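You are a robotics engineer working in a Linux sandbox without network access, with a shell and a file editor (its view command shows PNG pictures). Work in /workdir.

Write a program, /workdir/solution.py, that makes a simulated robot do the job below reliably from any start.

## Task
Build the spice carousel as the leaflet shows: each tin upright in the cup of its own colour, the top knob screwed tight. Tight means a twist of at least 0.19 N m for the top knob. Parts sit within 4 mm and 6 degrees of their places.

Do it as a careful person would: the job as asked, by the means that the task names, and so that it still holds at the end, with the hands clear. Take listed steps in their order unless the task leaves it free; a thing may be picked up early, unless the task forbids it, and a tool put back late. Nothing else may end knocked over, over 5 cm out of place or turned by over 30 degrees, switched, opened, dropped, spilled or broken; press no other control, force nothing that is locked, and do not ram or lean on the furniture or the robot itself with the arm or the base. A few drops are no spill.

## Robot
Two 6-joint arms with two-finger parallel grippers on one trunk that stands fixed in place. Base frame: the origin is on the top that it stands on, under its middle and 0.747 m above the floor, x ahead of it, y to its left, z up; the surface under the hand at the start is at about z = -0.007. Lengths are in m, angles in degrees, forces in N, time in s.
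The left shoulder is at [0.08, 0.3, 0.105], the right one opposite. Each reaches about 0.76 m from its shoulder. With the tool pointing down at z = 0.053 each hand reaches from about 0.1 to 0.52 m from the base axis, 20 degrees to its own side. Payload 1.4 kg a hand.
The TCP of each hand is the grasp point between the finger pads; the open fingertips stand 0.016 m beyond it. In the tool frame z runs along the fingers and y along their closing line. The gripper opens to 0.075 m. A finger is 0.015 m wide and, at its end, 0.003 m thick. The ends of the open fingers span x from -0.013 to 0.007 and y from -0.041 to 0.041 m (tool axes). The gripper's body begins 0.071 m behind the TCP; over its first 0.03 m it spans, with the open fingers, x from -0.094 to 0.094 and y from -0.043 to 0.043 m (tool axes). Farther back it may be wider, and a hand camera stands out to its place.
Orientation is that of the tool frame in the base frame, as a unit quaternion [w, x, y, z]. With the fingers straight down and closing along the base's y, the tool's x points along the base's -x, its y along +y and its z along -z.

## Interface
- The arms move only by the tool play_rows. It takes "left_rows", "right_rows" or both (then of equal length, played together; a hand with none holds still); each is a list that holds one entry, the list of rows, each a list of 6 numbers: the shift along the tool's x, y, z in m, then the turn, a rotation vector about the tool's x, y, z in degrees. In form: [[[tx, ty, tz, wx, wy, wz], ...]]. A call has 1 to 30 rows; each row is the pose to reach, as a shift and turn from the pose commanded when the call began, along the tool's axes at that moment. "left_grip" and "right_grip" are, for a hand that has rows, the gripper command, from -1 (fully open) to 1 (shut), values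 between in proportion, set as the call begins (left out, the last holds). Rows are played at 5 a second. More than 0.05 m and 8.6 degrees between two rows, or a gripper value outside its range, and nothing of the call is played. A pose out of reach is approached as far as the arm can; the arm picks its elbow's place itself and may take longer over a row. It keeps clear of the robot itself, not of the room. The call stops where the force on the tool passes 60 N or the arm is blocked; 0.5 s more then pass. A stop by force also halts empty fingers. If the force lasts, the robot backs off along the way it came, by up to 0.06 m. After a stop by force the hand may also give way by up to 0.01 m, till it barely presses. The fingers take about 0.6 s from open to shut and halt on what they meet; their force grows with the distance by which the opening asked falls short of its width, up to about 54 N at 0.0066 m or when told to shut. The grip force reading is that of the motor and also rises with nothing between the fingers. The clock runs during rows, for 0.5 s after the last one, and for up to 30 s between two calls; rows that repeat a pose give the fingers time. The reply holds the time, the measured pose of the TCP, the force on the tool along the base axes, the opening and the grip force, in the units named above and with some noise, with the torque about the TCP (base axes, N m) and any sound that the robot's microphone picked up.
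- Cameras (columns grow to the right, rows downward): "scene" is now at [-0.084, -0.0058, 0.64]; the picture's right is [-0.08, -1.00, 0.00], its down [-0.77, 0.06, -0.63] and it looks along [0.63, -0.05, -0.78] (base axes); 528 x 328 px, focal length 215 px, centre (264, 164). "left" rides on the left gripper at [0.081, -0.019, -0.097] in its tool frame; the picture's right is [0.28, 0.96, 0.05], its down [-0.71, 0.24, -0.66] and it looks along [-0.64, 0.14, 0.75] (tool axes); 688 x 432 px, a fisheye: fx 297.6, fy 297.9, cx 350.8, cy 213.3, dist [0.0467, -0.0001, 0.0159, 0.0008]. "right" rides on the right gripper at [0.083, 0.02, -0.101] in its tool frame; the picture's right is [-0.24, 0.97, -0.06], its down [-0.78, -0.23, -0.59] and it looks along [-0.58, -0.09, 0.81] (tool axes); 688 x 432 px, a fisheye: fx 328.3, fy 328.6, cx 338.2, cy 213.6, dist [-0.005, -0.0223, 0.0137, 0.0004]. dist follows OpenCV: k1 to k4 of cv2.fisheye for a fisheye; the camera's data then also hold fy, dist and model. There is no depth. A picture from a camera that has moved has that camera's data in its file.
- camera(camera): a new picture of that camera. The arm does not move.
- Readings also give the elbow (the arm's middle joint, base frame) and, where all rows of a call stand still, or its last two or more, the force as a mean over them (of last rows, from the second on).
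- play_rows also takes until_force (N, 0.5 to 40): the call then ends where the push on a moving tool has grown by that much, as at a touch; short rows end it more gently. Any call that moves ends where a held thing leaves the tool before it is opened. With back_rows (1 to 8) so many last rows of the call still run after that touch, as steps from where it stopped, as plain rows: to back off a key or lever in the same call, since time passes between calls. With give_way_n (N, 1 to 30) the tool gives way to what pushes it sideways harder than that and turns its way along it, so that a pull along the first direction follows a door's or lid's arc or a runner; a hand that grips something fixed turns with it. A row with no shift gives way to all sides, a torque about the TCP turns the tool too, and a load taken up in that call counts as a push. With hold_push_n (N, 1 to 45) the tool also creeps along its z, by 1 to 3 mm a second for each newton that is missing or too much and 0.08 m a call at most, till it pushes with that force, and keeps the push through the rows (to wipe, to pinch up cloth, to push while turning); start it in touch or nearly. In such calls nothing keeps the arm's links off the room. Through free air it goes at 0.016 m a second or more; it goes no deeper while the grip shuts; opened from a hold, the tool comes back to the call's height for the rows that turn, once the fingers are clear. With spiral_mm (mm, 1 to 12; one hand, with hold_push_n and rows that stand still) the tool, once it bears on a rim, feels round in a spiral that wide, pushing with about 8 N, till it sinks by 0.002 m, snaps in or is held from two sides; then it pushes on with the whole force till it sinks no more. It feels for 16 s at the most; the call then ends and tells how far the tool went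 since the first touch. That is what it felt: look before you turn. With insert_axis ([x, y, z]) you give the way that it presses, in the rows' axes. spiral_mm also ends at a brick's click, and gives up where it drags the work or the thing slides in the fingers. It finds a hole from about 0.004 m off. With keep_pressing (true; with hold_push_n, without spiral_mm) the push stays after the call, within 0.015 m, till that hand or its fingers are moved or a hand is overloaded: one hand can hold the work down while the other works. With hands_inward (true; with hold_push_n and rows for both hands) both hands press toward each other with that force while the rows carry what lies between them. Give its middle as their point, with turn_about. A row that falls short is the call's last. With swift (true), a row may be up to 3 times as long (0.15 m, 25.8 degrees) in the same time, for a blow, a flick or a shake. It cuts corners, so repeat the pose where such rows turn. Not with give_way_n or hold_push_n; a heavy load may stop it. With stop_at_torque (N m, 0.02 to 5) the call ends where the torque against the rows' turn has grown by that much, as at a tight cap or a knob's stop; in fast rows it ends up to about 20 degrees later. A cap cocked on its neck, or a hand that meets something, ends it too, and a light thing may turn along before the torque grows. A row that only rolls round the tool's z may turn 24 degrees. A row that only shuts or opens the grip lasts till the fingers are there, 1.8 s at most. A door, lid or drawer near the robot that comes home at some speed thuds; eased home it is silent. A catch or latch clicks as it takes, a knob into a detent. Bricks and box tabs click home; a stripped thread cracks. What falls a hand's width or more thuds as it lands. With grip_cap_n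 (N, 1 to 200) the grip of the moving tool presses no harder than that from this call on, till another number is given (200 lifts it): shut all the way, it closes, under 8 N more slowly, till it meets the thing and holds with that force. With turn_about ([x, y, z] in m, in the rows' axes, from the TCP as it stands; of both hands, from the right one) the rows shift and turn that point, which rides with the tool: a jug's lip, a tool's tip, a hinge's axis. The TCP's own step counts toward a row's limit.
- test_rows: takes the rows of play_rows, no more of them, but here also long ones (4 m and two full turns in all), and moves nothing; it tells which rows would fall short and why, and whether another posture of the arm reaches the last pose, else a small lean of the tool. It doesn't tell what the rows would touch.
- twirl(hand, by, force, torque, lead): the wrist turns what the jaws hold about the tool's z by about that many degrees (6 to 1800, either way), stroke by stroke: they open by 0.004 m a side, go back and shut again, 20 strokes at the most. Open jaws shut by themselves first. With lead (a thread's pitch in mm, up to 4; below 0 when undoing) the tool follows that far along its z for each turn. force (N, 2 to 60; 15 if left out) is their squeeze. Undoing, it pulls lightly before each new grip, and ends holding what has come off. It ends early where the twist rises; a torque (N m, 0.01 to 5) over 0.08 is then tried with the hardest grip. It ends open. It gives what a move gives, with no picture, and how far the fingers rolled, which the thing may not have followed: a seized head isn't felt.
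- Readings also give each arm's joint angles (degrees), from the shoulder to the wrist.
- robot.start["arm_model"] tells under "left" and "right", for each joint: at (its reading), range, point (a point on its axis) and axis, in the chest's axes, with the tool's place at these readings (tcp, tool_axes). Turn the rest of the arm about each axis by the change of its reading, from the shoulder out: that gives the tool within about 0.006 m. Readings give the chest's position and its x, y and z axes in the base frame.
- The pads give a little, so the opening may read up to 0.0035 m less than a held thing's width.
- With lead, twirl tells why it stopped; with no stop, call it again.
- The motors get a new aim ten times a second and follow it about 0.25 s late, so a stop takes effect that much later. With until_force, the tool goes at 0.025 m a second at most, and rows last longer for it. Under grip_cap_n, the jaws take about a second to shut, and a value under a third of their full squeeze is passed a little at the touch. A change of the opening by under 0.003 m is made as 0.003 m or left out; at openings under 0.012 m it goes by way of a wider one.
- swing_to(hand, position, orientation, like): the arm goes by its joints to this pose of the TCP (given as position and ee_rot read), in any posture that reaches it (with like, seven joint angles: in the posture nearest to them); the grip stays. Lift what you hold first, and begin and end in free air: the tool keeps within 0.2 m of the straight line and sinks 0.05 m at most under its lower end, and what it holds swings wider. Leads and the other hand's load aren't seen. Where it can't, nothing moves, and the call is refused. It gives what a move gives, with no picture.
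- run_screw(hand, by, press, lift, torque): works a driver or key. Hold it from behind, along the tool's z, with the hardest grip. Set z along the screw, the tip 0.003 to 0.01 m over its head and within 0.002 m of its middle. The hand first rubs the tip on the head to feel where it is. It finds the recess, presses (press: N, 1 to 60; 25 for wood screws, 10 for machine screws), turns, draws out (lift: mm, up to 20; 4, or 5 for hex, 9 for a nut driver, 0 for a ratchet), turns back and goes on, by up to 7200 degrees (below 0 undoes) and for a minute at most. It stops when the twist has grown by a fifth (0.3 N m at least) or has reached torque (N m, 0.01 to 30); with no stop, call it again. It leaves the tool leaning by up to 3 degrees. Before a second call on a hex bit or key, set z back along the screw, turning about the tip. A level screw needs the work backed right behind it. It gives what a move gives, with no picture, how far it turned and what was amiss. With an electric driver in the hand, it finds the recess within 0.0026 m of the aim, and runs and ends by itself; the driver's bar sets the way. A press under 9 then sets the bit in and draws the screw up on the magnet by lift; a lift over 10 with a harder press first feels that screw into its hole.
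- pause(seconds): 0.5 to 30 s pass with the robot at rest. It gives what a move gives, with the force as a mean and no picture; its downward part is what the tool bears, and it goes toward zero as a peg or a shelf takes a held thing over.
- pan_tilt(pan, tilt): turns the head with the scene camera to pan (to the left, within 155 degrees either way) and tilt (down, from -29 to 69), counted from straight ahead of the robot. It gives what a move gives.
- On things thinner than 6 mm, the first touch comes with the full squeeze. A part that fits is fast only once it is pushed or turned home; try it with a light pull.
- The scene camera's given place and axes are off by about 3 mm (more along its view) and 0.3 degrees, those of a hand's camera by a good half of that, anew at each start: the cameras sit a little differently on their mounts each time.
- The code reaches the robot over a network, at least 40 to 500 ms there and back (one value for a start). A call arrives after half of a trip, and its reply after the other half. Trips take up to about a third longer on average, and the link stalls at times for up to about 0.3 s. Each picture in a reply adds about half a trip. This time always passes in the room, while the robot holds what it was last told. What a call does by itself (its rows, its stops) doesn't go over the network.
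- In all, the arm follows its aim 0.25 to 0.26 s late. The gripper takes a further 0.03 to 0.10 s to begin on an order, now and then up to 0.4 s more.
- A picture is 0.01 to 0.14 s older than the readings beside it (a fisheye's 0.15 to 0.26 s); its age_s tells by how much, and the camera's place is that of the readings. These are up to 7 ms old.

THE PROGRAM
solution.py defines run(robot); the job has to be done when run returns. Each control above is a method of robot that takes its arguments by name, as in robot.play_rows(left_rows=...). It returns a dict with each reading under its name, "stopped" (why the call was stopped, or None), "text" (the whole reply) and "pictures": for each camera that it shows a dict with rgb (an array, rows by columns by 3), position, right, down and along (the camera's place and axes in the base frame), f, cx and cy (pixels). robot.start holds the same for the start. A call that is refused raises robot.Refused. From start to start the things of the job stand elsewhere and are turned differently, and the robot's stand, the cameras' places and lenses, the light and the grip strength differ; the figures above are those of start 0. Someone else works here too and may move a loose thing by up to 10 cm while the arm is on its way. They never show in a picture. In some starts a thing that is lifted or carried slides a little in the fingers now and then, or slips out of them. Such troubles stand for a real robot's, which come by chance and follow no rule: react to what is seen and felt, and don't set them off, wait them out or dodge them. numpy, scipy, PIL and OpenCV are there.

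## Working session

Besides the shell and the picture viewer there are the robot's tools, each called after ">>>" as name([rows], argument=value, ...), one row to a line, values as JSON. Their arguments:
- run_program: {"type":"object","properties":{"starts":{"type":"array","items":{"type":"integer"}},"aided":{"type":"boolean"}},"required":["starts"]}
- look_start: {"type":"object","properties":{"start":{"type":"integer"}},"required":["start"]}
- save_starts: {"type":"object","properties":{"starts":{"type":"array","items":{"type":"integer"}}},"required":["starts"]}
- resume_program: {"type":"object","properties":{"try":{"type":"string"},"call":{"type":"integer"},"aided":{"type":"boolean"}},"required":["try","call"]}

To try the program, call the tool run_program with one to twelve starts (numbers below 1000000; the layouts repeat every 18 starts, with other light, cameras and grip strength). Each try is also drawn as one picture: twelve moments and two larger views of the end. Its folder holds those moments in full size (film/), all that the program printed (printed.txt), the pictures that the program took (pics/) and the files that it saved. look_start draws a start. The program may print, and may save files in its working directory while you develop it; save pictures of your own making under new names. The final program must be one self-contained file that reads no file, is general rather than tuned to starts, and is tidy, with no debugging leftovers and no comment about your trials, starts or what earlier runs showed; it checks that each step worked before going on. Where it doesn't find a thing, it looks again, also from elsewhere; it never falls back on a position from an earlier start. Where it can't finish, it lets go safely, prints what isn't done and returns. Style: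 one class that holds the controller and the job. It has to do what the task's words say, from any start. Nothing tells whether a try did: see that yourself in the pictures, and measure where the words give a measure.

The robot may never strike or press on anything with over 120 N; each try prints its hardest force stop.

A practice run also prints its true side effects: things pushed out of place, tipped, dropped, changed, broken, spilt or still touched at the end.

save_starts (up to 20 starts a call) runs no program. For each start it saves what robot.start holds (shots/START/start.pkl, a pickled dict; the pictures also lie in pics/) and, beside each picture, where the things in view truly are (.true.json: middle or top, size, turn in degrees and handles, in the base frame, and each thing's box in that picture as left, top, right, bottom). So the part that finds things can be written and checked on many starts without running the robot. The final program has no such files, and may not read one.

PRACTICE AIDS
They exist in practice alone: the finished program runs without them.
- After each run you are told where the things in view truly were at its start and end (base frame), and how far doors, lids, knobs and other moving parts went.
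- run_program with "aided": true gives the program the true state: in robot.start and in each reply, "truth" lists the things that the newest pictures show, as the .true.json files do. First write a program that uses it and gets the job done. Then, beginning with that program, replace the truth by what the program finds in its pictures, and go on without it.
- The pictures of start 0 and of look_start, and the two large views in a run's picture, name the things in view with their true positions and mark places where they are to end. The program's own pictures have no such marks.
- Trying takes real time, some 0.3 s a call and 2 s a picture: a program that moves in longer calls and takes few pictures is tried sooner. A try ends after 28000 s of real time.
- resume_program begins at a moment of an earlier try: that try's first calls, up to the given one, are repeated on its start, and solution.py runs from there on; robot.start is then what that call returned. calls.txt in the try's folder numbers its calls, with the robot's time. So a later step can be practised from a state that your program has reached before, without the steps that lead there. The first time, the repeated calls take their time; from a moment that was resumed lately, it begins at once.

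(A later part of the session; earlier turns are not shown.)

View /workdir/pics/lay.png

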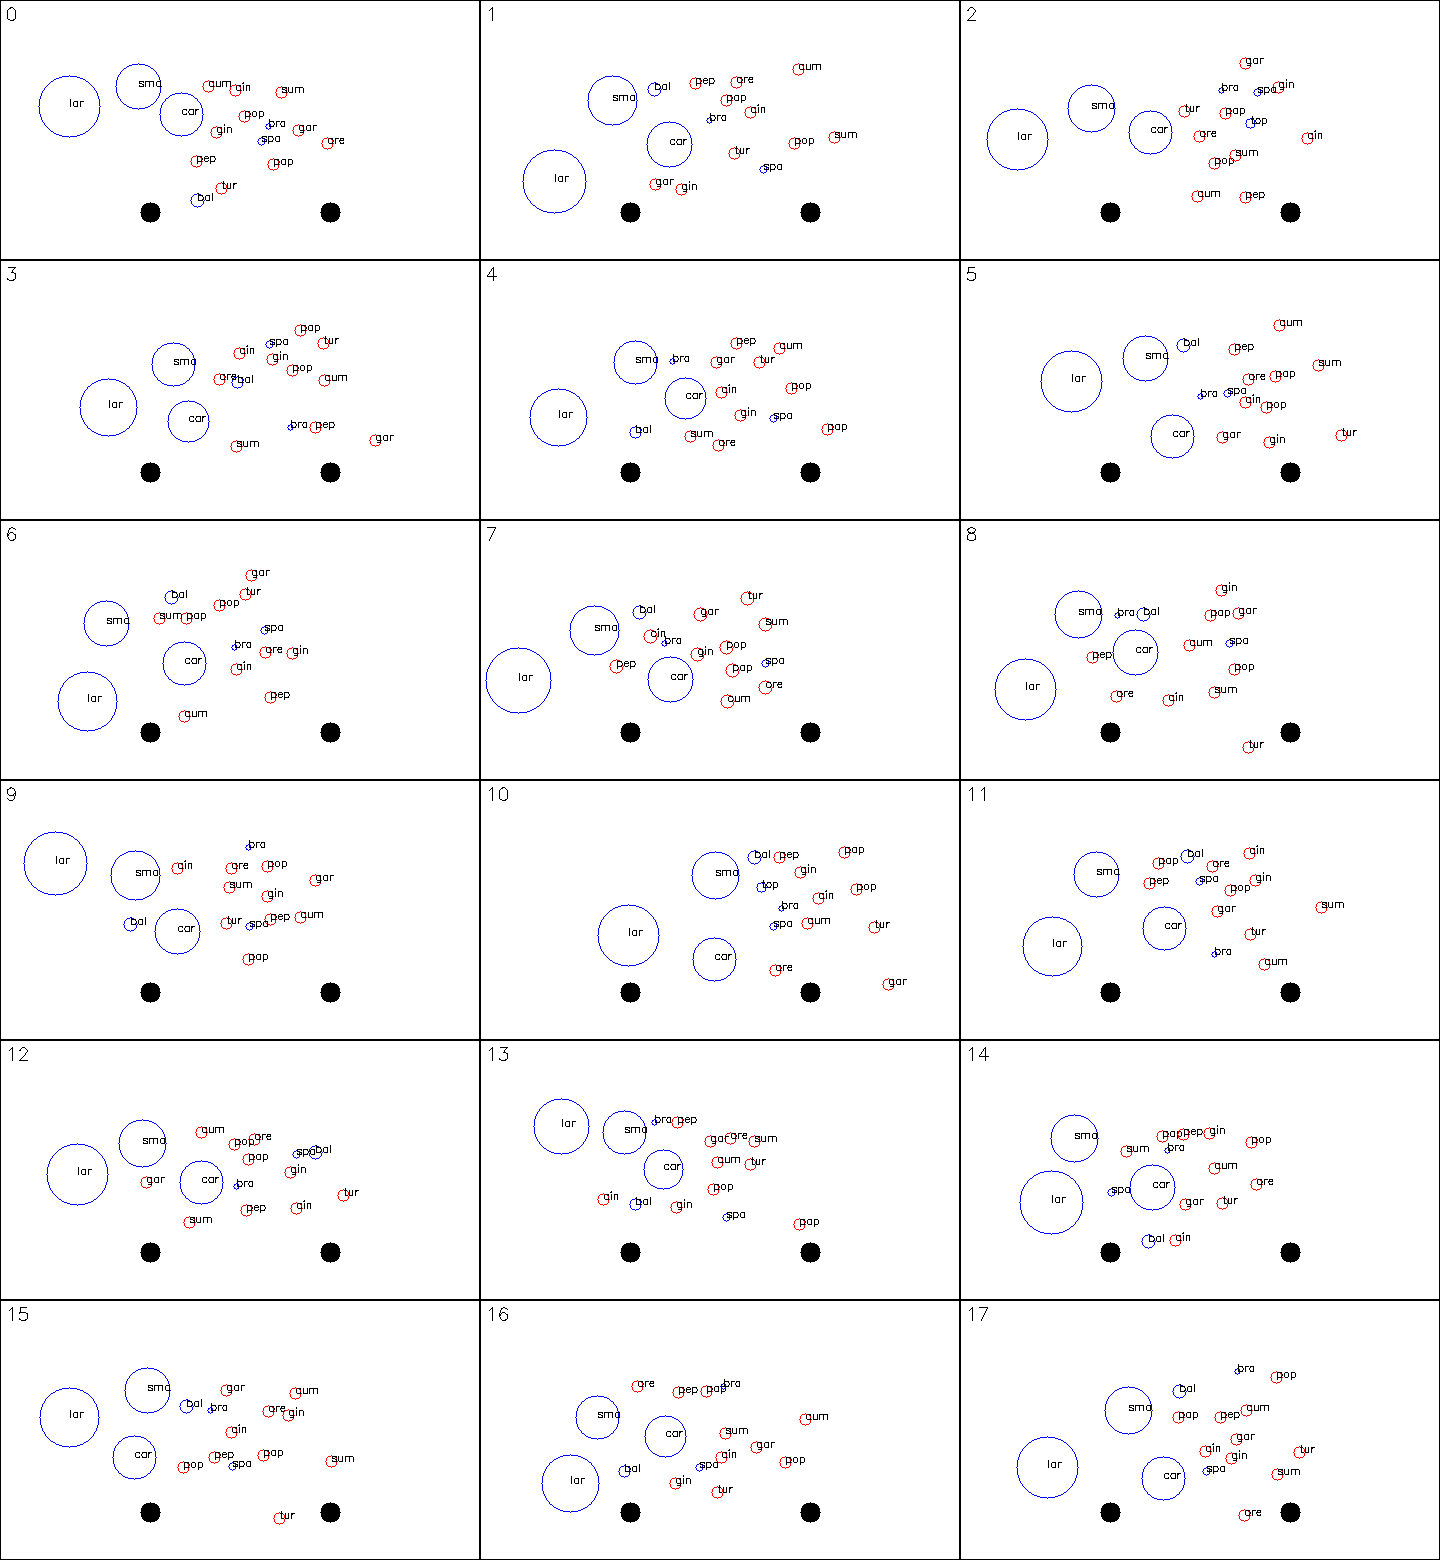

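```bash
cd /workdir; python3 -c "
import pickle,cv2,numpy as np
ims=[]
for s in range(18):
    d=pickle.load(open(f'shots/{s}/start.pkl','rb'))
    ims.append(d['pictures']['scene']['rgb'][:,:,::-1])
    print(s,d['head pan, tilt'],d['pictures']['scene']['position'],d['pictures']['scene']['f'],d['pictures']['left']['f'],d['pictures']['right']['f'],d['left_position'],d['right_position'],ims[-1].shape)
cv2.imwrite('pics/a.png',np.vstack([np.hstack(ims[i:i+3]) for i in range(0,9,3)]))
cv2.imwrite('pics/b.png',cv2.resize(ims[0],None,fx=3,fy=3,interpolation=cv2.INTER_CUBIC))
"
```

```text
0 [-4.4, 50.9] [-0.084  -0.0058  0.64  ] 214.8 297.6 328.3 [0.392, 0.2966, 0.1174] [0.3965, -0.297, 0.1214] (328, 528, 3)
1 [14.3, 52.2] [-0.0874  0.0185  0.6382] 225.4 297.5 286.6 [0.396, 0.2959, 0.1165] [0.3963, -0.2967, 0.1213] (328, 528, 3)
2 [0.5, 55.6] [-8.850e-02  6.000e-04  6.339e-01] 222.9 298.9 304.9 [0.3968, 0.2961, 0.1168] [0.3963, -0.2968, 0.1219] (328, 528, 3)
3 [5.6, 53.1] [-0.0863  0.0072  0.6371] 215.1 297.5 287.4 [0.3965, 0.2966, 0.1152] [0.3986, -0.2966, 0.1212] (328, 528, 3)
4 [15.1, 59.1] [-0.0942  0.0178  0.6288] 267.4 330.4 301.5 [0.3979, 0.297, 0.1165] [0.3969, -0.2966, 0.1216] (328, 528, 3)
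5 [-2.7, 60.1] [-0.0935 -0.0031  0.6284] 222.0 298.6 298.5 [0.3955, 0.2968, 0.1163] [0.3962, -0.2965, 0.1212] (328, 528, 3)
6 [28.8, 52.8] [-0.095   0.0358  0.6374] 265.1 318.1 305.8 [0.3977, 0.2967, 0.1083] [0.3971, -0.2969, 0.1258] (328, 528, 3)
7 [12.8, 49.7] [-0.0846  0.0171  0.6415] 226.0 314.0 308.5 [0.3981, 0.2964, 0.1145] [0.3977, -0.2964, 0.121] (328, 528, 3)
8 [28.2, 62.9] [-0.1042  0.0299  0.6253] 223.0 305.4 283.1 [0.3969, 0.2965, 0.1157] [0.3986, -0.2963, 0.1209] (328, 528, 3)
9 [11.6, 51.1] [-0.0856  0.0153  0.6396] 197.8 295.8 287.2 [0.3968, 0.2961, 0.1162] [0.3963, -0.2967, 0.1212] (328, 528, 3)
10 [-14.2, 59.5] [-0.0948 -0.0165  0.6292] 261.9 319.9 311.5 [0.3915, 0.2965, 0.1178] [0.3961, -0.2964, 0.1214] (328, 528, 3)
11 [13.8, 58.0] [-0.0931  0.0165  0.6309] 242.2 312.6 311.9 [0.3975, 0.2966, 0.1174] [0.396, -0.2964, 0.1215] (328, 528, 3)
12 [11.5, 64.9] [-0.1004  0.0121  0.6231] 218.7 321.3 298.7 [0.3967, 0.2969, 0.1295] [0.3933, -0.2964, 0.1257] (328, 528, 3)
13 [9.3, 59.1] [-0.0932  0.0109  0.6297] 258.7 285.5 307.4 [0.3959, 0.2964, 0.1164] [0.3962, -0.2965, 0.1214] (328, 528, 3)
14 [25.6, 58.5] [-0.0983  0.0295  0.6303] 240.5 310.3 320.3 [0.3966, 0.2966, 0.1163] [0.3964, -0.2964, 0.1219] (328, 528, 3)
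15 [16.3, 62.7] [-0.099   0.0179  0.6255] 203.5 291.8 324.1 [0.3968, 0.2965, 0.1166] [0.3965, -0.2963, 0.1216] (328, 528, 3)
16 [23.7, 55.5] [-0.0944  0.0287  0.634 ] 242.1 299.4 291.7 [0.3979, 0.2966, 0.1045] [0.3973, -0.2964, 0.1218] (328, 528, 3)
17 [18.3, 62.9] [-0.1     0.0199  0.6253] 263.8 301.6 328.2 [0.3968, 0.2965, 0.1164] [0.3954, -0.2963, 0.1217] (328, 528, 3)
```

View /workdir/pics/a.png

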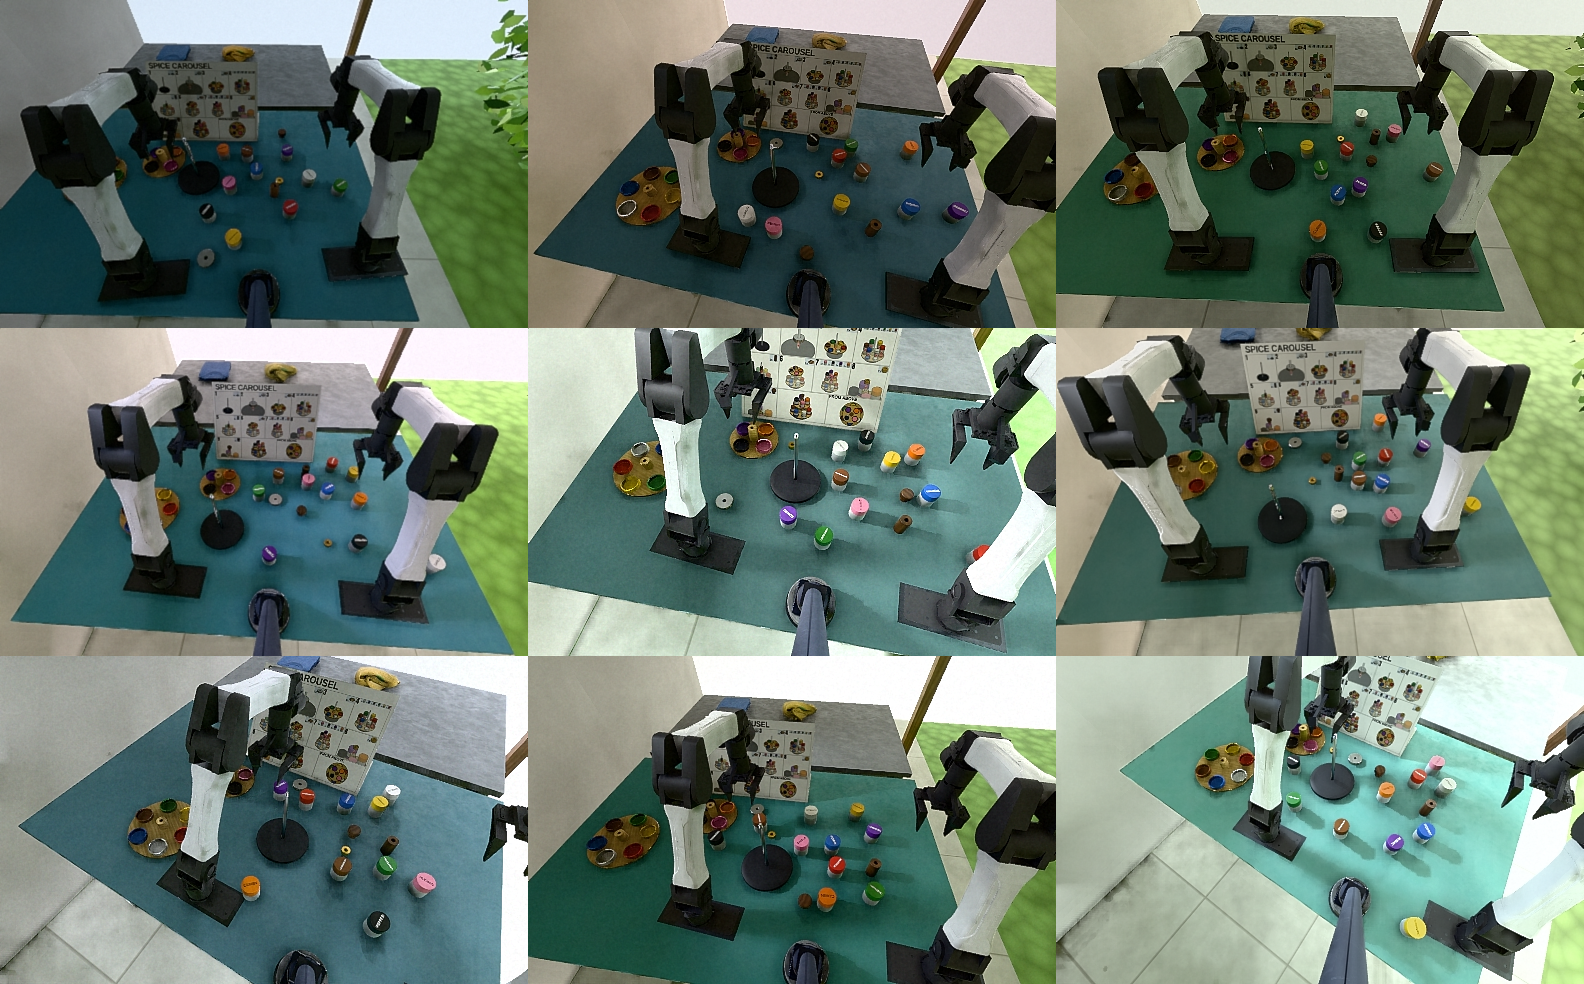

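View /workdir/pics/b.png

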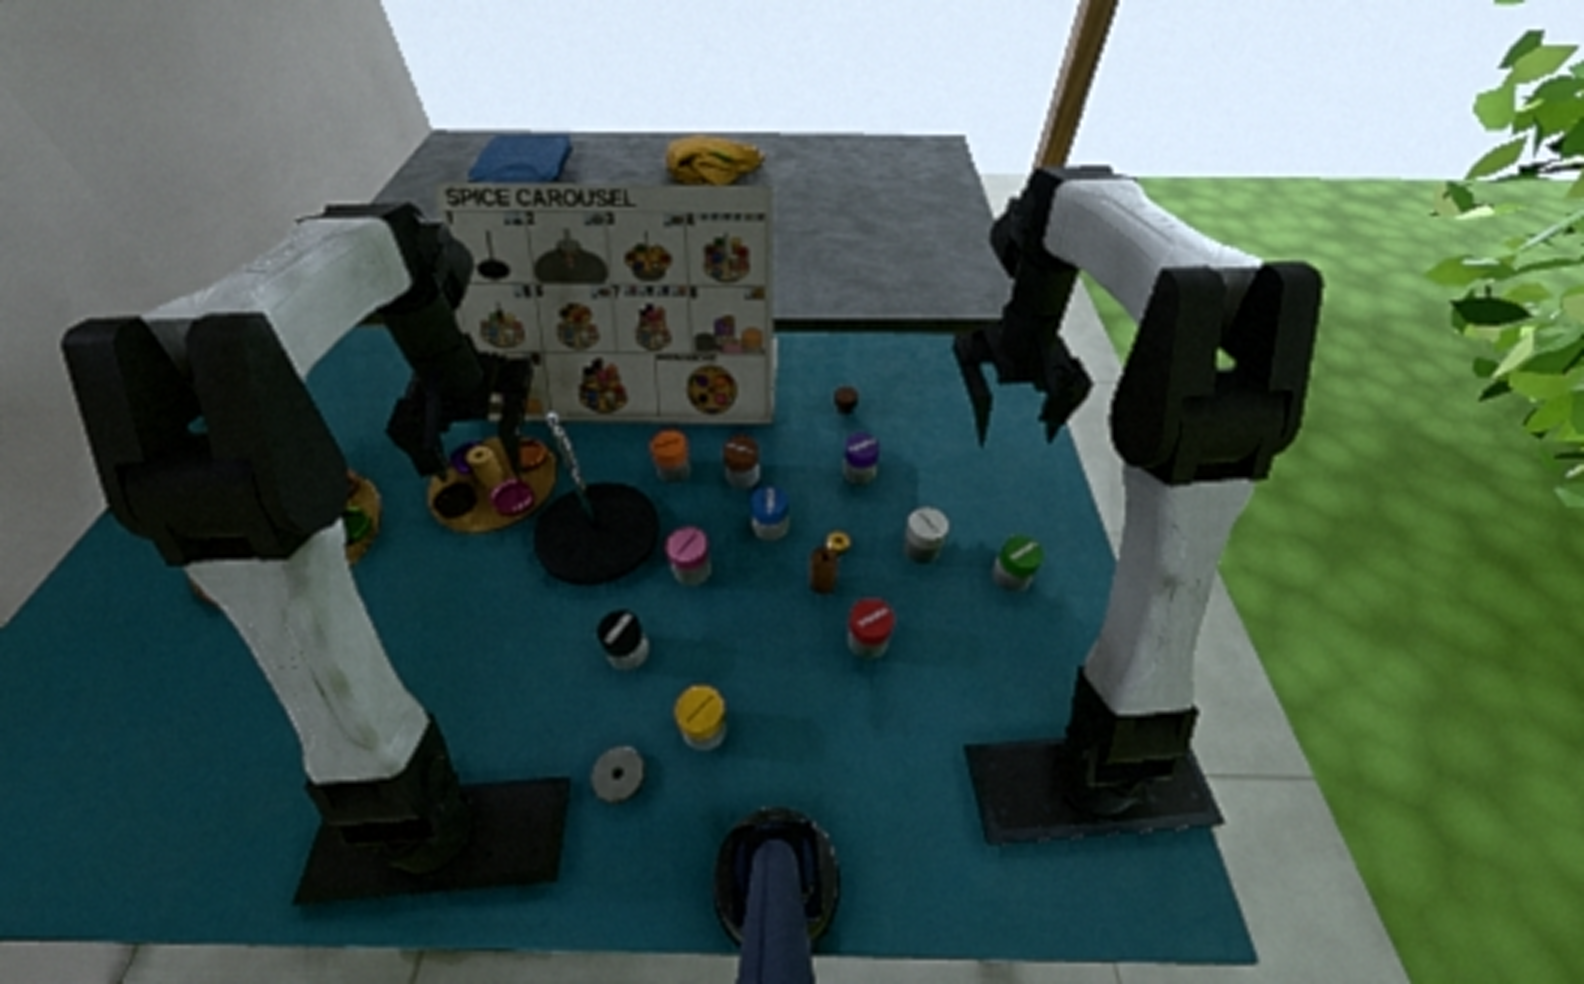

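```bash
cd /workdir; mkdir -p dev; cat > dev/base0.py <<'E'
import numpy as np, pickle, cv2
from scipy.spatial.transform import Rotation as Rot
def qR(q): return Rot.from_quat([q[1],q[2],q[3],q[0]]).as_matrix()
DOWN=np.array([[-1.,0,0],[0,1,0],[0,0,-1]])
def Rz(a): return Rot.from_euler('z',a,degrees=True).as_matrix()
def Ry(a): return Rot.from_euler('y',a,degrees=True).as_matrix()
def Rx(a): return Rot.from_euler('x',a,degrees=True).as_matrix()
def ori(yaw=0,pitch=0,roll=0): return Rz(yaw)@Ry(-pitch)@DOWN@Rz(roll)
class B:
    def __init__(s,robot):
        s.r=robot; s.last=robot.start; s.log=[]
        s.cmd={h:s.pose(h) for h in('left','right')}
    def pose(s,h): return np.array(s.last[h+'_position']),qR(s.last[h+'_ee_rot'])
    def call(s,name,**k):
        r=getattr(s.r,name)(**k)
        if 'left_position' in r: s.last=r
        s.log.append((name,k,r,dict(s.cmd)))
        return r
    def move(s,h,p,R=None,v=.04,w=8,hold=0,**k):
        p0,R0=s.cmd[h]; p=np.array(p,float); R=R0 if R is None else R
        d=R0.T@(p-p0); rv=Rot.from_matrix(R0.T@R).as_rotvec(degrees=True)
        n=int(max(1,np.ceil(np.linalg.norm(d)/v),np.ceil(np.linalg.norm(rv)/w)))
        rows=[[float(x) for x in np.r_[d,rv]*min(i+1,n)/n] for i in range(n+hold)]
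        s.cmd[h]=(p,R)
        if 'grip' in k: k[h+'_grip']=k.pop('grip')
        r=s.call('play_rows',**{h+'_rows':[rows]},**k)
        pm,Rm=s.pose(h)
        print('move',h,p.round(3),'err mm',((pm-p)*1000).round(1),'deg',Rot.from_matrix(Rm@R.T).as_rotvec(degrees=True).round(1),r['stopped'],'F',r[h+'_ft_force'],'q',r[h+'_joint angles'],'t',r['time'])
        return r
    def cam(s,c): return s.call('camera',camera=c)
    def save(s): pickle.dump((s.r.start,s.log),open('log.pkl','wb'))
E
cat dev/base0.py > solution.py; cat >> solution.py <<'E'
def run(robot):
    import os,sys; print(os.getcwd(),sys.version,os.listdir('.'),[a for a in dir(robot) if a[0]!='_'])
    b=B(robot)
    r=b.move('right',[.396,-.297,.3],ori()); print(r['text']); print(r.keys(), r['pictures'].keys())
    b.move('left',[.39,.31,.3],ori())
    b.move('left',[.42,.33,.33],ori(0,30)); r=b.cam('left'); print(r['text']); print(r.keys())
    b.move('left',[.52,.33,.35],ori(0,30)); b.cam('left')
    b.move('left',[.58,.3,.35],ori(0,30)); b.cam('left')
    b.move('left',[.58,.2,.35],ori(0,30)); b.cam('left')
    b.move('left',[.58,.08,.35],ori(0,30)); b.cam('left')
    b.move('left',[.35,.45,.35],ori(30,10)); b.cam('left')
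    b.move('right',[.5,0,.25],ori(10,30)); b.cam('right')
    b.move('right',[.56,0.03,.25],ori(10,30)); b.cam('right')
    b.move('right',[.35,-.2,.25],ori(10,0))
    b.move('right',[.35,-.05,.2],ori(80,40)); b.cam('right')
    r=b.call('pan_tilt',pan=10,tilt=55); print(r['text']); print(r['pictures'].keys())
    b.cam('scene')
    r=robot.test_rows(right_rows=[[[0,0,.5,0,0,0],[0,0,0,0,0,170]]]); print(r)
    b.save()
E
```

```text
(no output)
```

>>> run_program(starts=[0], aided=true)

```text
start 0: the program ran to its end; ended at 25 s after 24 calls; force stops 0; side effects: the hand isn't clear of wj spice column; picture: runs/003_start0/film.png
truly, at the start (base frame, m): carousel base middle [0.385, 0.194, 0.095], turned -108.0 degrees; ball race middle [0.099, 0.143, -0.001], turned -8.0 degrees; paprika tin middle [0.22, -0.112, 0.021], turned 116.0 degrees; turmeric tin middle [0.138, 0.063, 0.021], turned 134.0 degrees; oregano tin middle [0.288, -0.291, 0.021], turned -60.0 degrees; cinnamon tin middle [0.465, 0.016, 0.021], turned 67.0 degrees; poppy tin middle [0.38, -0.016, 0.021], turned 176.0 degrees; garlic tin middle [0.333, -0.195, 0.021], turned 26.0 degrees; large turntable middle [0.411, 0.57, 0.011], turned 119.0 degrees; cumin tin middle [0.48, 0.106, 0.021], turned 108.0 degrees; sumac tin middle [0.459, -0.138, 0.021], turned -69.0 degrees; pepper tin middle [0.227, 0.146, 0.021], turned 146.0 degrees; ginger tin middle [0.325, 0.079, 0.021], turned 144.0 degrees; small turntable middle [0.478, 0.339, 0.021], turned -92.0 degrees; spacer column middle [0.295, -0.071, 0.021], turned 151.0 degrees; brass collar middle [0.346, -0.096, -0.001], turned 178.0 degrees
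truly, at the end (base frame, m): carousel base middle [0.385, 0.194, 0.095], turned -108.0 degrees; ball race middle [0.099, 0.143, -0.001], turned -8.0 degrees; paprika tin middle [0.22, -0.112, 0.021], turned 116.0 degrees; turmeric tin middle [0.138, 0.063, 0.021], turned 134.0 degrees; oregano tin middle [0.288, -0.291, 0.021], turned -60.0 degrees; cinnamon tin middle [0.465, 0.016, 0.021], turned 67.0 degrees; poppy tin middle [0.38, -0.016, 0.021], turned 176.0 degrees; garlic tin middle [0.333, -0.195, 0.021], turned 26.0 degrees; large turntable middle [0.411, 0.57, 0.011], turned 119.0 degrees; cumin tin middle [0.48, 0.106, 0.021], turned 108.0 degrees; sumac tin middle [0.459, -0.138, 0.021], turned -69.0 degrees; pepper tin middle [0.227, 0.146, 0.021], turned 146.0 degrees; ginger tin middle [0.325, 0.079, 0.021], turned 144.0 degrees; small turntable middle [0.478, 0.339, 0.021], turned -92.0 degrees; spacer column middle [0.298, -0.066, 0.021], turned 147.0 degrees; brass collar middle [0.346, -0.096, -0.001], turned 178.0 degrees
nd 0.0 degrees; no clear posture reaches the last pose from here; it does with the tool turned by [0.0, 12.0, 10.0] degrees about the base axes)", 'truth': [{'name': 'carousel base', 'centre': [0.385, 0.194, 0.095], 'size': [0.149, 0.149, 0.203], 'yaw': -108.0, 'tilt': 0, 'foot_top_z': [-0.007, 0.197]}, {'name': 'ball race', 'centre': [0.099, 0.143, -0.001], 'size': [0.048, 0.045, 0.012], 'yaw': -8.0, 'tilt': 0, 'foot_top_z': [-0.007, 0.005]}, {'name': 'paprika tin', 'centre': [0.22, -0.112, 0.021], 'size': [0.044, 0.044, 0.055], 'yaw': 116.0, 'tilt': 0, 'foot_top_z': [-0.007, 0.048]}, {'name': 'turmeric tin', 'centre': [0.138, 0.063, 0.021], 'size': [0.044, 0.044, 0.055], 'yaw': 134.0, 'tilt': 0, 'foot_top_z': [-0.007, 0.048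]}, {'name': 'oregano tin', 'centre': [0.288, -0.291, 0.021], 'size': [0.044, 0.044, 0.055], 'yaw': -60.0, 'tilt': 0, 'foot_top_z': [-0.007, 0.048]}, {'name': 'cinnamon tin', 'centre': [0.465, 0.016, 0.021], 'size': [0.044, 0.044, 0.055], 'yaw': 67.0, 'tilt': 0, 'foot_top_z': [-0.007, 0.048]}, {'name': 'poppy tin', 'centre': [0.38, -0.016, 0.021], 'size': [0.044, 0.044, 0.055], 'yaw': 176.0, 'tilt': 0, 'foot_top_z': [-0.007, 0.048]}, {'name': 'garlic tin', 'centre': [0.333, -0.195, 0.021], 'size': [0.044, 0.044, 0.055], 'yaw': 26.0, 'tilt': 0, 'foot_top_z': [-0.007, 0.048]}, {'name': 'large turntable', 'centre': [0.411, 0.57, 0.011], 'size': [0.207, 0.207, 0.036], 'yaw': 119.0, 'tilt': 0, 'foot_top_z': [-0.007, 0.029]}, {'name': 'cumin tin', 'centre': [0.48, 0.106, 0.021], 'size': [0.044, 0.044, 0.055], 'yaw': 108.0, 'tilt': 0, 'foot_top_z': [-0.007, 0.048]}, {'name': 'sumac tin', 'centre': [0.459, -0.138, 0.021], 'size': [0.044, 0.044, 0.055], 'yaw': -69.0, 'tilt': 0, 'foot_top_z': [-0.007, 0.048]}, {'name': 'pepper tin', 'centre': [0.227, 0.146, 0.021], 'size': [0.044, 0.044, 0.055], 'yaw': 146.0, 'tilt': 0, 'foot_top_z': [-0.007, 0.048]}, {'name': 'ginger tin', 'centre': [0.325, 0.079, 0.021], 'size': [0.044, 0.044, 0.055], 'yaw': 144.0, 'tilt': 0, 'foot_top_z': [-0.007, 0.048]}, {'name': 'small turntable', 'centre': [0.478, 0.339, 0.021], 'size': [0.159, 0.159, 0.056], 'yaw': -92.0, 'tilt': 0, 'foot_top_z': [-0.007, 0.049]}, {'name': 'spacer column', 'centre': [0.298, -0.066, 0.021], 'size': [0.03, 0.028, 0.056], 'yaw': 147.0, 'tilt': 0, 'foot_top_z': [-0.007, 0.049]}, {'name': 'brass collar', 'centre': [0.346, -0.096, -0.001], 'size': [0.024, 0.023, 0.012], 'yaw': 178.0, 'tilt': 0, 'foot_top_z': [-0.007, 0.005]}], 'pictures': {}}
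```

```bash
cd /workdir/runs/003_start0; ls . pics film; cut -c1-700 printed.txt; cat calls.txt | cut -c1-200
```

```text
.:
calls.txt
film
film.png
log.pkl
pics
printed.txt
solution.py

film:
00_0s.png
01_0s.png
02_5s.png
03_5s.png
04_13s.png
05_13s.png
06_20s.png
07_20s.png
08_25s.png
09_25s.png
10_25s.png
11_25s.png

pics:
000_left.json
000_left.png
000_right.json
000_right.png
000_scene.json
000_scene.png
004_left.json
004_left.png
007_left.json
007_left.png
009_left.json
009_left.png
011_left.json
011_left.png
013_left.json
013_left.png
016_left.json
016_left.png
018_right.json
018_right.png
020_right.json
020_right.png
024_right.json
024_right.png
026_scene.json
026_scene.png
/workdir/runs/003_start0 3.13.15 (main, Aug  5 2026, 12:25:43) [GCC 15.3.0] ['.link', 'solution.py', 'printed.txt', 'pics'] ['Refused', 'start']
move right [ 0.396 -0.297  0.3  ] err mm [-1.00e-01  0.00e+00 -1.53e+02] deg [0.3 1.1 0. ] None F [0.8, 0.2, -0.2] q [0.4, 26.2, 0.0, 67.4, 87.5, 89.7, 0.4] t 0.9
time: 0.9
left_position: [0.392, 0.2964, 0.1174]
left_ee_rot: [-0.016, 0.0, 1.0, -0.002]
left_ft_force: [-0.5, -0.3, 0.3]
left_torque: [-0.01, -0.02, 0.01]
left_gripper_width: 0.075
left_gripper_force: 0.0
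left_joint angles: [0.4, 25.0, 0.0, 76.0, 80.8, 89.8, 0.5]
left_elbow: [0.1917, 0.2989, 0.3441]
right_position: [0.3959, -0.297, 0.147]
right_ee_rot: [-0.01, 0.0, 1.0, 0.003]
right_ft_force: [0.8, 0.2, -0.2]
right_torque: [0.01, -0.05, 0.0]
right_gripper_width: 0.075
right_gripper_force: 0.2
right_joint angles: [0.4, 26.2, 0.0, 67.4, 87.5, 89.7, 0.4]
right_elbow: [0.196, -0.299, 0.3419]
right hand out of reach, approached as far as the arm can: row 1 (row 1: joint 4 at its end (1 is at the shoulder); short by 0.009 m and 0.0 degrees)
right joints allow a turn about the tool's z of: [120.0, -120.0]
chest position: [0.0, 0.0001, 0.1049]
chest axes: [[1.0, 0.0, 0.0], [0.0, 1.0, 0.0], [0.0, 0.0, 1.0]]
head pan, tilt: [-4.4, 50.9]
dict_keys(['stopped', 'text', 'time', 'left_position', 'left_ee_rot', 'left_ft_force', 'left_torque', 'left_gripper_width', 'left_gripper_force', 'left_joint angles', 'left_elbow', 'right_position', 'right_ee_rot', 'right_ft_force', 'right_torque', 'right_gripper_width', 'right_gripper_force', 'right_joint angles', 'right_elbow', 'right hand out of reach, approached as far as the arm can', "right joints allow a turn about the tool's z of", 'chest position', 'chest axes', 'head pan, tilt', 'truth', 'pictures']) dict_keys([])
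move left [0.39 0.31 0.3 ] err mm [   0.9  -12.6 -152.2] deg [-0.2  1.6  0. ] None F [-4.0, -0.3, -1.9] q [0.3, 25.4, 0.0, 68.5, 87.8, 89.8, 0.3] t 1.8
move left [0.42 0.33 0.33] err mm [   2.3  -11.1 -151.8] deg [-0.1  1.5  0.2] None F [2.8, 0.2, 2.7] q [-3.3, 4.0, 0.0, 90.1, 57.4, 88.5, -2.7] t 3.5
taken
dict_keys(['stopped', 'text', 'taken', 'truth', 'pictures'])
move left [0.52 0.33 0.35] err mm [  -0.6   -9.9 -152.4] deg [-0.2  1.1 -0.2] None F [-3.8, -0.1, -2.3] q [-2.8, 29.0, 0.0, 53.1, 69.0, 88.4, -2.6] t 5.3
move left [0.58 0.3  0.35] err mm [ -21.2    0.2 -148.4] deg [-0.2  0.3 -0.3] None F [-1.2, 0.1, -0.7] q [-0.2, 47.1, 0.0, 20.9, 82.3, 89.6, -0.3] t 6.8
move left [0.58 0.2  0.35] err mm [ -21.4   46.2 -155.4] deg [-0.2  1.  -0.4] None F [-1.8, 0.5, 0.2] q [6.6, 49.8, 0.0, 17.3, 84.0, 92.8, 5.5] t 8.4
move left [0.58 0.08 0.35] err mm [ -22.6  135.5 -149.9] deg [-0.6 -0.5 -0.4] None F [-0.5, 0.5, 0.2] q [10.4, 50.4, 0.0, 15.0, 84.4, 94.6, 8.9] t 9.8
move left [0.35 0.45 0.35] err mm [   1.3   92.7 -156.7] deg [ 0.7 -1.8 -3.1] None F [-0.3, -0.9, -1.0] q [-39.6, 27.1, 0.0, 53.9, 87.4, 87.2, -12.4] t 13.0
move right [0.5  0.   0.25] err mm [  -2.8   -2.1 -151.8] deg [0.  1.2 0.2] None F [-4.4, -2.3, -1.5] q [36.2, 45.7, 0.0, 48.5, 59.3, 102.0, 23.2] t 15.8
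move right [0.56 0.03 0.25] err mm [ -40.   -16.6 -154.5] deg [0.3 0.9 0.1] None F [-2.6, -1.9, -0.6] q [36.1, 60.6, 0.0, 21.3, 71.3, 102.0, 23.3] t 17.2
move right [ 0.35 -0.2   0.25] err mm [ -35.   -16.6 -151.4] deg [ 0.1  0.7 -0.2] None F [2.4, -0.3, 0.8] q [16.8, 9.5, 0.0, 100.4, 70.7, 89.7, 7.0] t 19.9
move right [ 0.35 -0.05  0.2 ] err mm [ -38.1  -19.4 -147.6] deg [ 0.   1.  -0.5] None F [-1.4, -0.8, 0.0] q [33.3, -0.3, 0.0, 126.5, 24.1, 61.9, -38.3] t 22.7
time: 24.5
left_position: [0.351, 0.5432, 0.1934]
left_ee_rot: [0.101, -0.232, 0.967, 0.023]
left_ft_force: [-1.0, -1.1, -1.5]
left_torque: [0.01, -0.02, 0.01]
left_gripper_width: 0.075
left_gripper_force: 0.0
left_joint angles: [-39.7, 27.1, 0.0, 53.9, 87.4, 87.2, -12.4]
left_elbow: [0.1681, 0.3899, 0.3399]
right_position: [0.312, -0.0695, 0.0522]
right_ee_rot: [0.258, -0.599, 0.724, 0.224]
right_ft_force: [0.2, 0.3, 0.0]
right_torque: [0.0, -0.02, 0.01]
right_gripper_width: 0.075
right_gripper_force: 0.0
right_joint angles: [33.3, -0.3, 0.0, 126.6, 24.0, 61.9, -38.3]
right_elbow: [0.076, -0.29, 0.369]
chest position: [0.0, 0.0001, 0.1049]
chest axes: [[1.0, 0.0, 0.0], [0.0, 1.0, 0.0], [0.0, 0.0, 1.0]]
head pan, tilt: [10.0, 55.0]
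dict_keys([])
{'stopped': None, 'text': "right hand would fall short: row 1, 2 (row 1: the arm would meet the robot's body; short by 0.031 m and 0.0 degrees; no clear posture reaches the last pose from here; it does with the tool turned by [0.0, 12.0, 10.0] degrees about the base axes)", 'right hand would fall short': "row 1, 2 (row 1: the arm would meet the robot's body; short by 0.031 m and 0.0 degrees; no clear posture reaches the last pose from here; it does with the tool turned by [0.0, 12.0, 10.0] degrees about the base axes)", 'truth': [{'name': 'carousel base', 'centre': [0.385, 0.194, 0.095], 'size': [0.149, 0.149, 0.203], 'yaw': -108.0, 'tilt': 0, 'foot_top_z': [-0.007, 0.197]}, {'name': 'ball r
1 0.9 s play_rows
2 1.8 s play_rows
3 3.5 s play_rows
4 3.8 s camera
5 5.3 s play_rows
6 5.5 s camera
7 6.8 s play_rows
8 7.1 s camera
9 8.4 s play_rows
10 8.7 s camera
11 9.8 s play_rows
12 10.0 s camera
13 13.0 s play_rows
14 13.3 s camera
15 15.8 s play_rows
16 16.1 s camera
17 17.2 s play_rows
18 17.4 s camera
19 19.9 s play_rows
20 22.7 s play_rows
21 23.0 s camera
22 24.5 s pan_tilt
23 24.8 s camera
24 25.2 s test_rows
```

View /workdir/runs/003_start0/film.png

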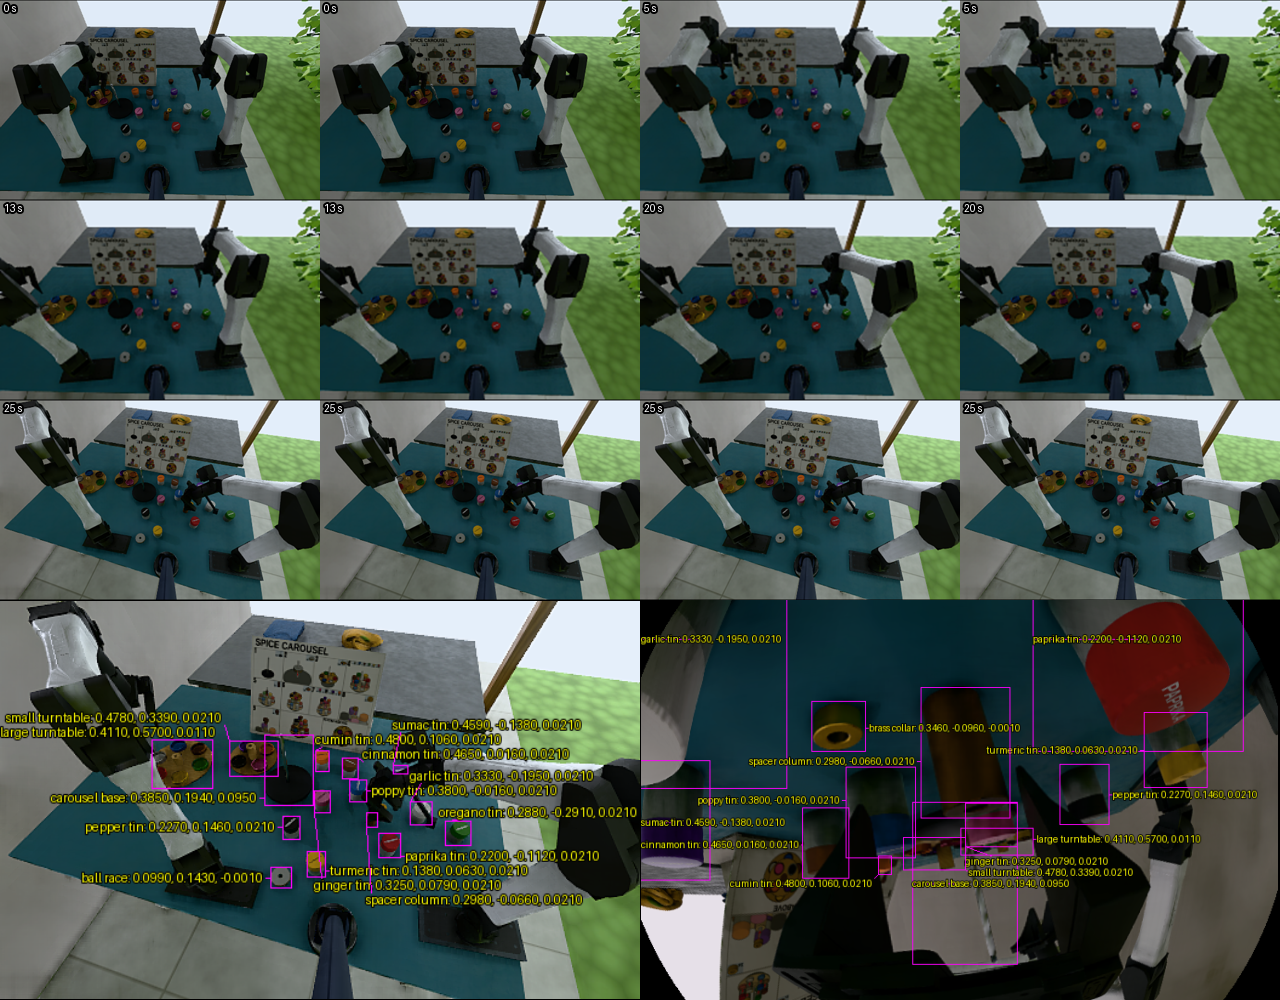

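```bash
cd /workdir/runs/003_start0; python3 -c "
import cv2,numpy as np
ims=[cv2.imread(f'pics/{n}.png')[::-1,::-1] for n in ['004_left','007_left','009_left','011_left','013_left','016_left']]
cv2.imwrite('/workdir/pics/a.png',np.vstack([np.hstack(ims[i:i+2]) for i in range(0,6,2)]))
"
```

```text
(no output)
```

View /workdir/pics/a.png

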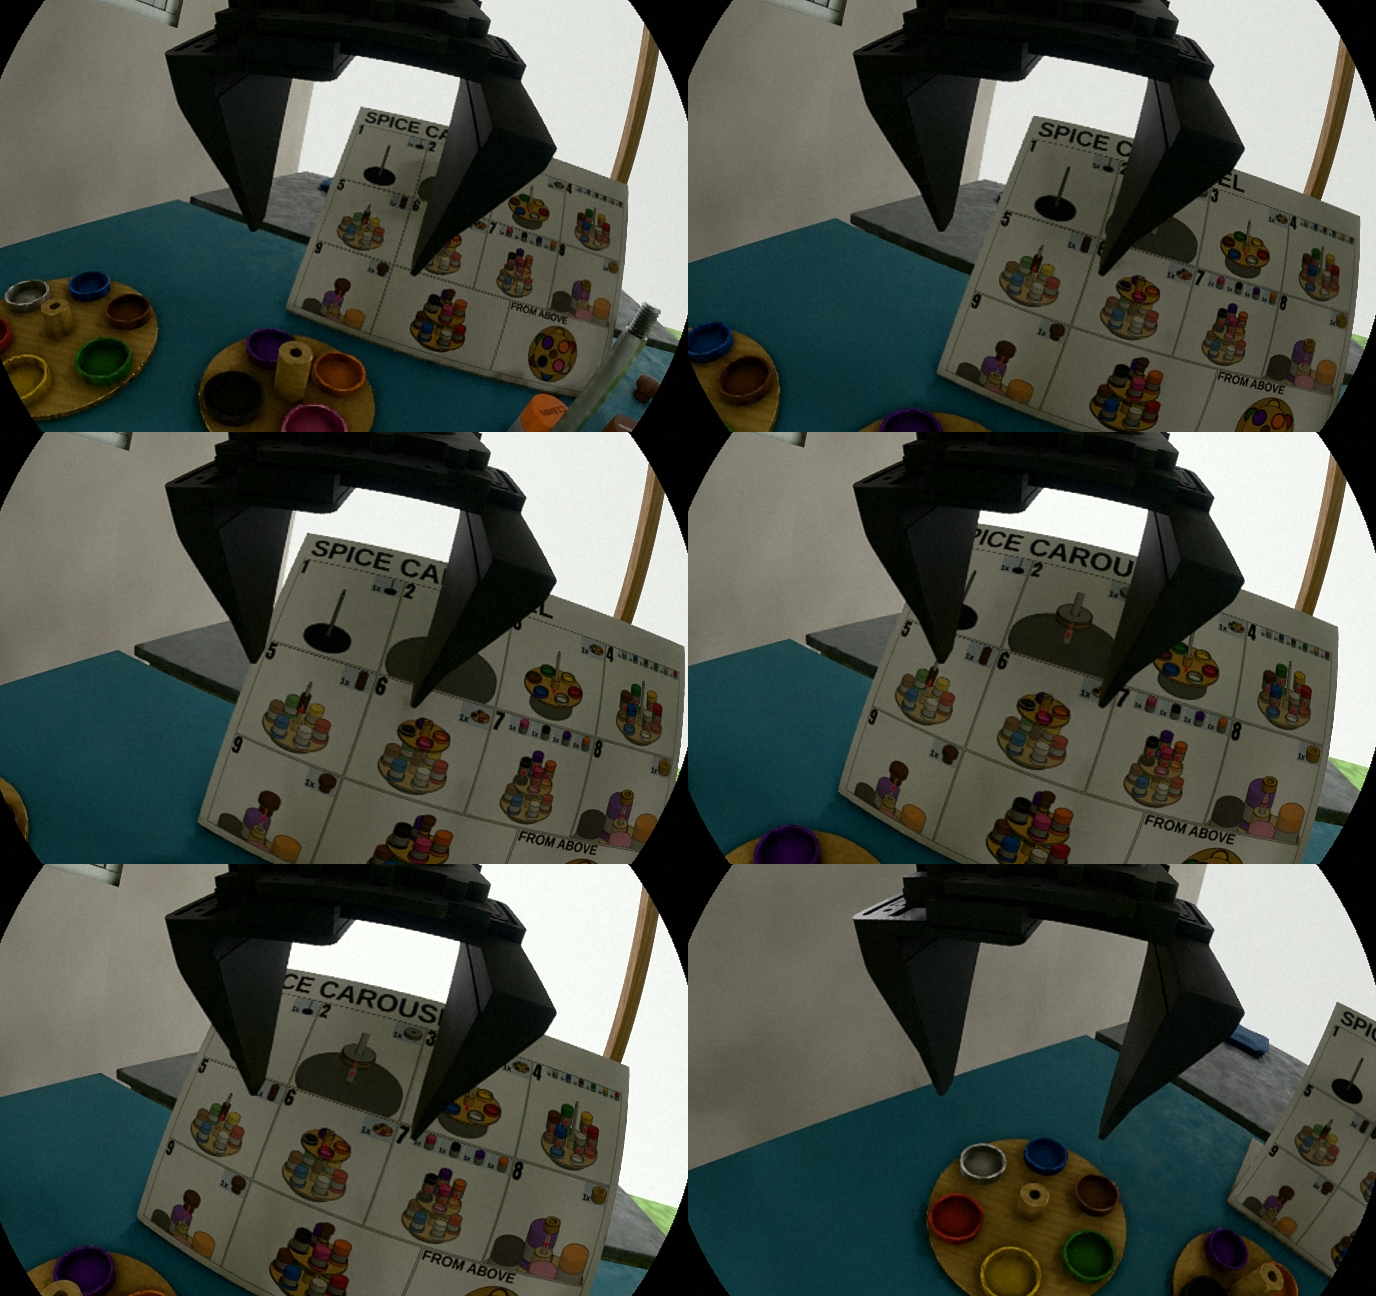

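```bash
cd /workdir; python3 -c "
import pickle,cv2,numpy as np
ims=[]
for s in range(18):
    d=pickle.load(open(f'shots/{s}/start.pkl','rb'))
    c=d['pictures']['scene']
    yy,tt=np.meshgrid(np.linspace(.65,-.4,525),np.linspace(.38,-.06,220))
    P=np.stack([.58+tt*.45,yy,tt*.89],-1)-c['position']
    u=c['cx']+c['f']*(P@c['right'])/(P@c['along']);v=c['cy']+c['f']*(P@c['down'])/(P@c['along'])
    ims.append(cv2.remap(c['rgb'][:,:,::-1].copy(),u.astype('f4'),v.astype('f4'),cv2.INTER_CUBIC))
cv2.imwrite('pics/a.png',np.vstack([np.hstack(ims[i:i+3]) for i in range(0,18,3)]))
"
cat > dev/kin0.py <<'E'
import pickle,numpy as np
from scipy.spatial.transform import Rotation as Rot
for s in (0,6):
  d=pickle.load(open(f'/workdir/shots/{s}/start.pkl','rb'))
  for h in('left','right'):
    m=d['arm_model'][h]
    P=np.array(m['point']);A=np.array(m['axis']);at=np.array(m['at'])
    q=np.array([0,0,0,90,0,90,0.])
    pts=np.vstack([P,m['tcp']]);ax=np.vstack([A,m['tool_axes']])
    for j in (0,1,3,4,5,6):
        R=Rot.from_rotvec(ax[j]/np.linalg.norm(ax[j])*np.radians(q[j]-at[j])).as_matrix()
        pts[j+1:]=(pts[j+1:]-pts[j])@R.T+pts[j]; ax[j+1:]=ax[j+1:]@R.T
    print(h);print(np.c_[pts,ax[:8]].round(4));print(ax[7:].round(4))
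E
python3 dev/kin0.py
```

```text
left
[[ 6.000e-02  3.000e-01 -4.090e-02  0.000e+00  0.000e+00 -1.000e+00]
 [ 8.000e-02  2.999e-01  0.000e+00  0.000e+00  1.000e+00  0.000e+00]
 [ 8.000e-02  2.999e-01  0.000e+00  0.000e+00  0.000e+00  0.000e+00]
 [ 8.000e-02  2.999e-01  2.640e-01  0.000e+00  1.000e+00  0.000e+00]
 [ 3.251e-01  3.000e-01  3.240e-01  0.000e+00  1.000e+00  0.000e+00]
 [ 3.991e-01  2.999e-01  3.635e-01 -0.000e+00 -0.000e+00  1.000e+00]
 [ 4.344e-01  3.000e-01  3.240e-01 -1.000e+00  0.000e+00 -0.000e+00]
 [ 5.654e-01  2.999e-01  2.800e-01  0.000e+00  1.000e-04 -1.000e+00]]
[[ 0.e+00  1.e-04 -1.e+00]
 [ 1.e-04  1.e+00  2.e-04]
 [ 1.e+00 -0.e+00  0.e+00]]
right
[[ 6.000e-02 -3.000e-01 -4.090e-02  0.000e+00  0.000e+00  1.000e+00]
 [ 8.000e-02 -3.000e-01  0.000e+00  1.000e-04  1.000e+00  0.000e+00]
 [ 8.000e-02 -3.000e-01  0.000e+00  0.000e+00  0.000e+00  0.000e+00]
 [ 8.000e-02 -2.999e-01  2.640e-01  1.000e-04  1.000e+00  0.000e+00]
 [ 3.250e-01 -3.000e-01  3.240e-01  1.000e-04  1.000e+00  0.000e+00]
 [ 3.989e-01 -3.001e-01  3.635e-01 -1.000e-04 -0.000e+00 -1.000e+00]
 [ 4.342e-01 -3.000e-01  3.241e-01  1.000e+00 -1.000e-04 -0.000e+00]
 [ 5.653e-01 -3.001e-01  2.800e-01 -0.000e+00  0.000e+00 -1.000e+00]]
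[[-0.e+00  0.e+00 -1.e+00]
 [ 0.e+00  1.e+00 -0.e+00]
 [ 1.e+00 -1.e-04 -0.e+00]]
left
[[ 6.000e-02  3.000e-01 -4.090e-02  0.000e+00  0.000e+00 -1.000e+00]
 [ 8.000e-02  2.999e-01 -0.000e+00  1.000e-04  1.000e+00  0.000e+00]
 [ 8.000e-02  2.999e-01 -0.000e+00  0.000e+00  0.000e+00  0.000e+00]
 [ 8.000e-02  3.000e-01  2.640e-01  1.000e-04  1.000e+00  0.000e+00]
 [ 3.250e-01  2.999e-01  3.240e-01  1.000e-04  1.000e+00  0.000e+00]
 [ 3.990e-01  3.000e-01  3.635e-01  1.000e-04 -0.000e+00  1.000e+00]
 [ 4.343e-01  3.000e-01  3.240e-01 -1.000e+00  2.000e-04  0.000e+00]
 [ 5.653e-01  3.000e-01  2.800e-01 -0.000e+00 -1.000e-04 -1.000e+00]]
[[-0.e+00 -1.e-04 -1.e+00]
 [ 2.e-04  1.e+00 -1.e-04]
 [ 1.e+00 -2.e-04 -0.e+00]]
right
[[ 6.000e-02 -3.000e-01 -4.090e-02  0.000e+00  0.000e+00  1.000e+00]
 [ 8.000e-02 -2.999e-01 -0.000e+00  0.000e+00  1.000e+00  0.000e+00]
 [ 8.000e-02 -2.999e-01 -0.000e+00  0.000e+00  0.000e+00  0.000e+00]
 [ 8.000e-02 -3.000e-01  2.641e-01  0.000e+00  1.000e+00 -0.000e+00]
 [ 3.250e-01 -3.000e-01  3.240e-01  0.000e+00  1.000e+00 -0.000e+00]
 [ 3.990e-01 -3.000e-01  3.635e-01 -1.000e-04 -0.000e+00 -1.000e+00]
 [ 4.343e-01 -3.000e-01  3.240e-01  1.000e+00  0.000e+00 -0.000e+00]
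 [ 5.653e-01 -3.000e-01  2.800e-01 -0.000e+00  0.000e+00 -1.000e+00]]
[[-0.e+00  0.e+00 -1.e+00]
 [-0.e+00  1.e+00  1.e-04]
 [ 1.e+00  0.e+00 -0.e+00]]
```

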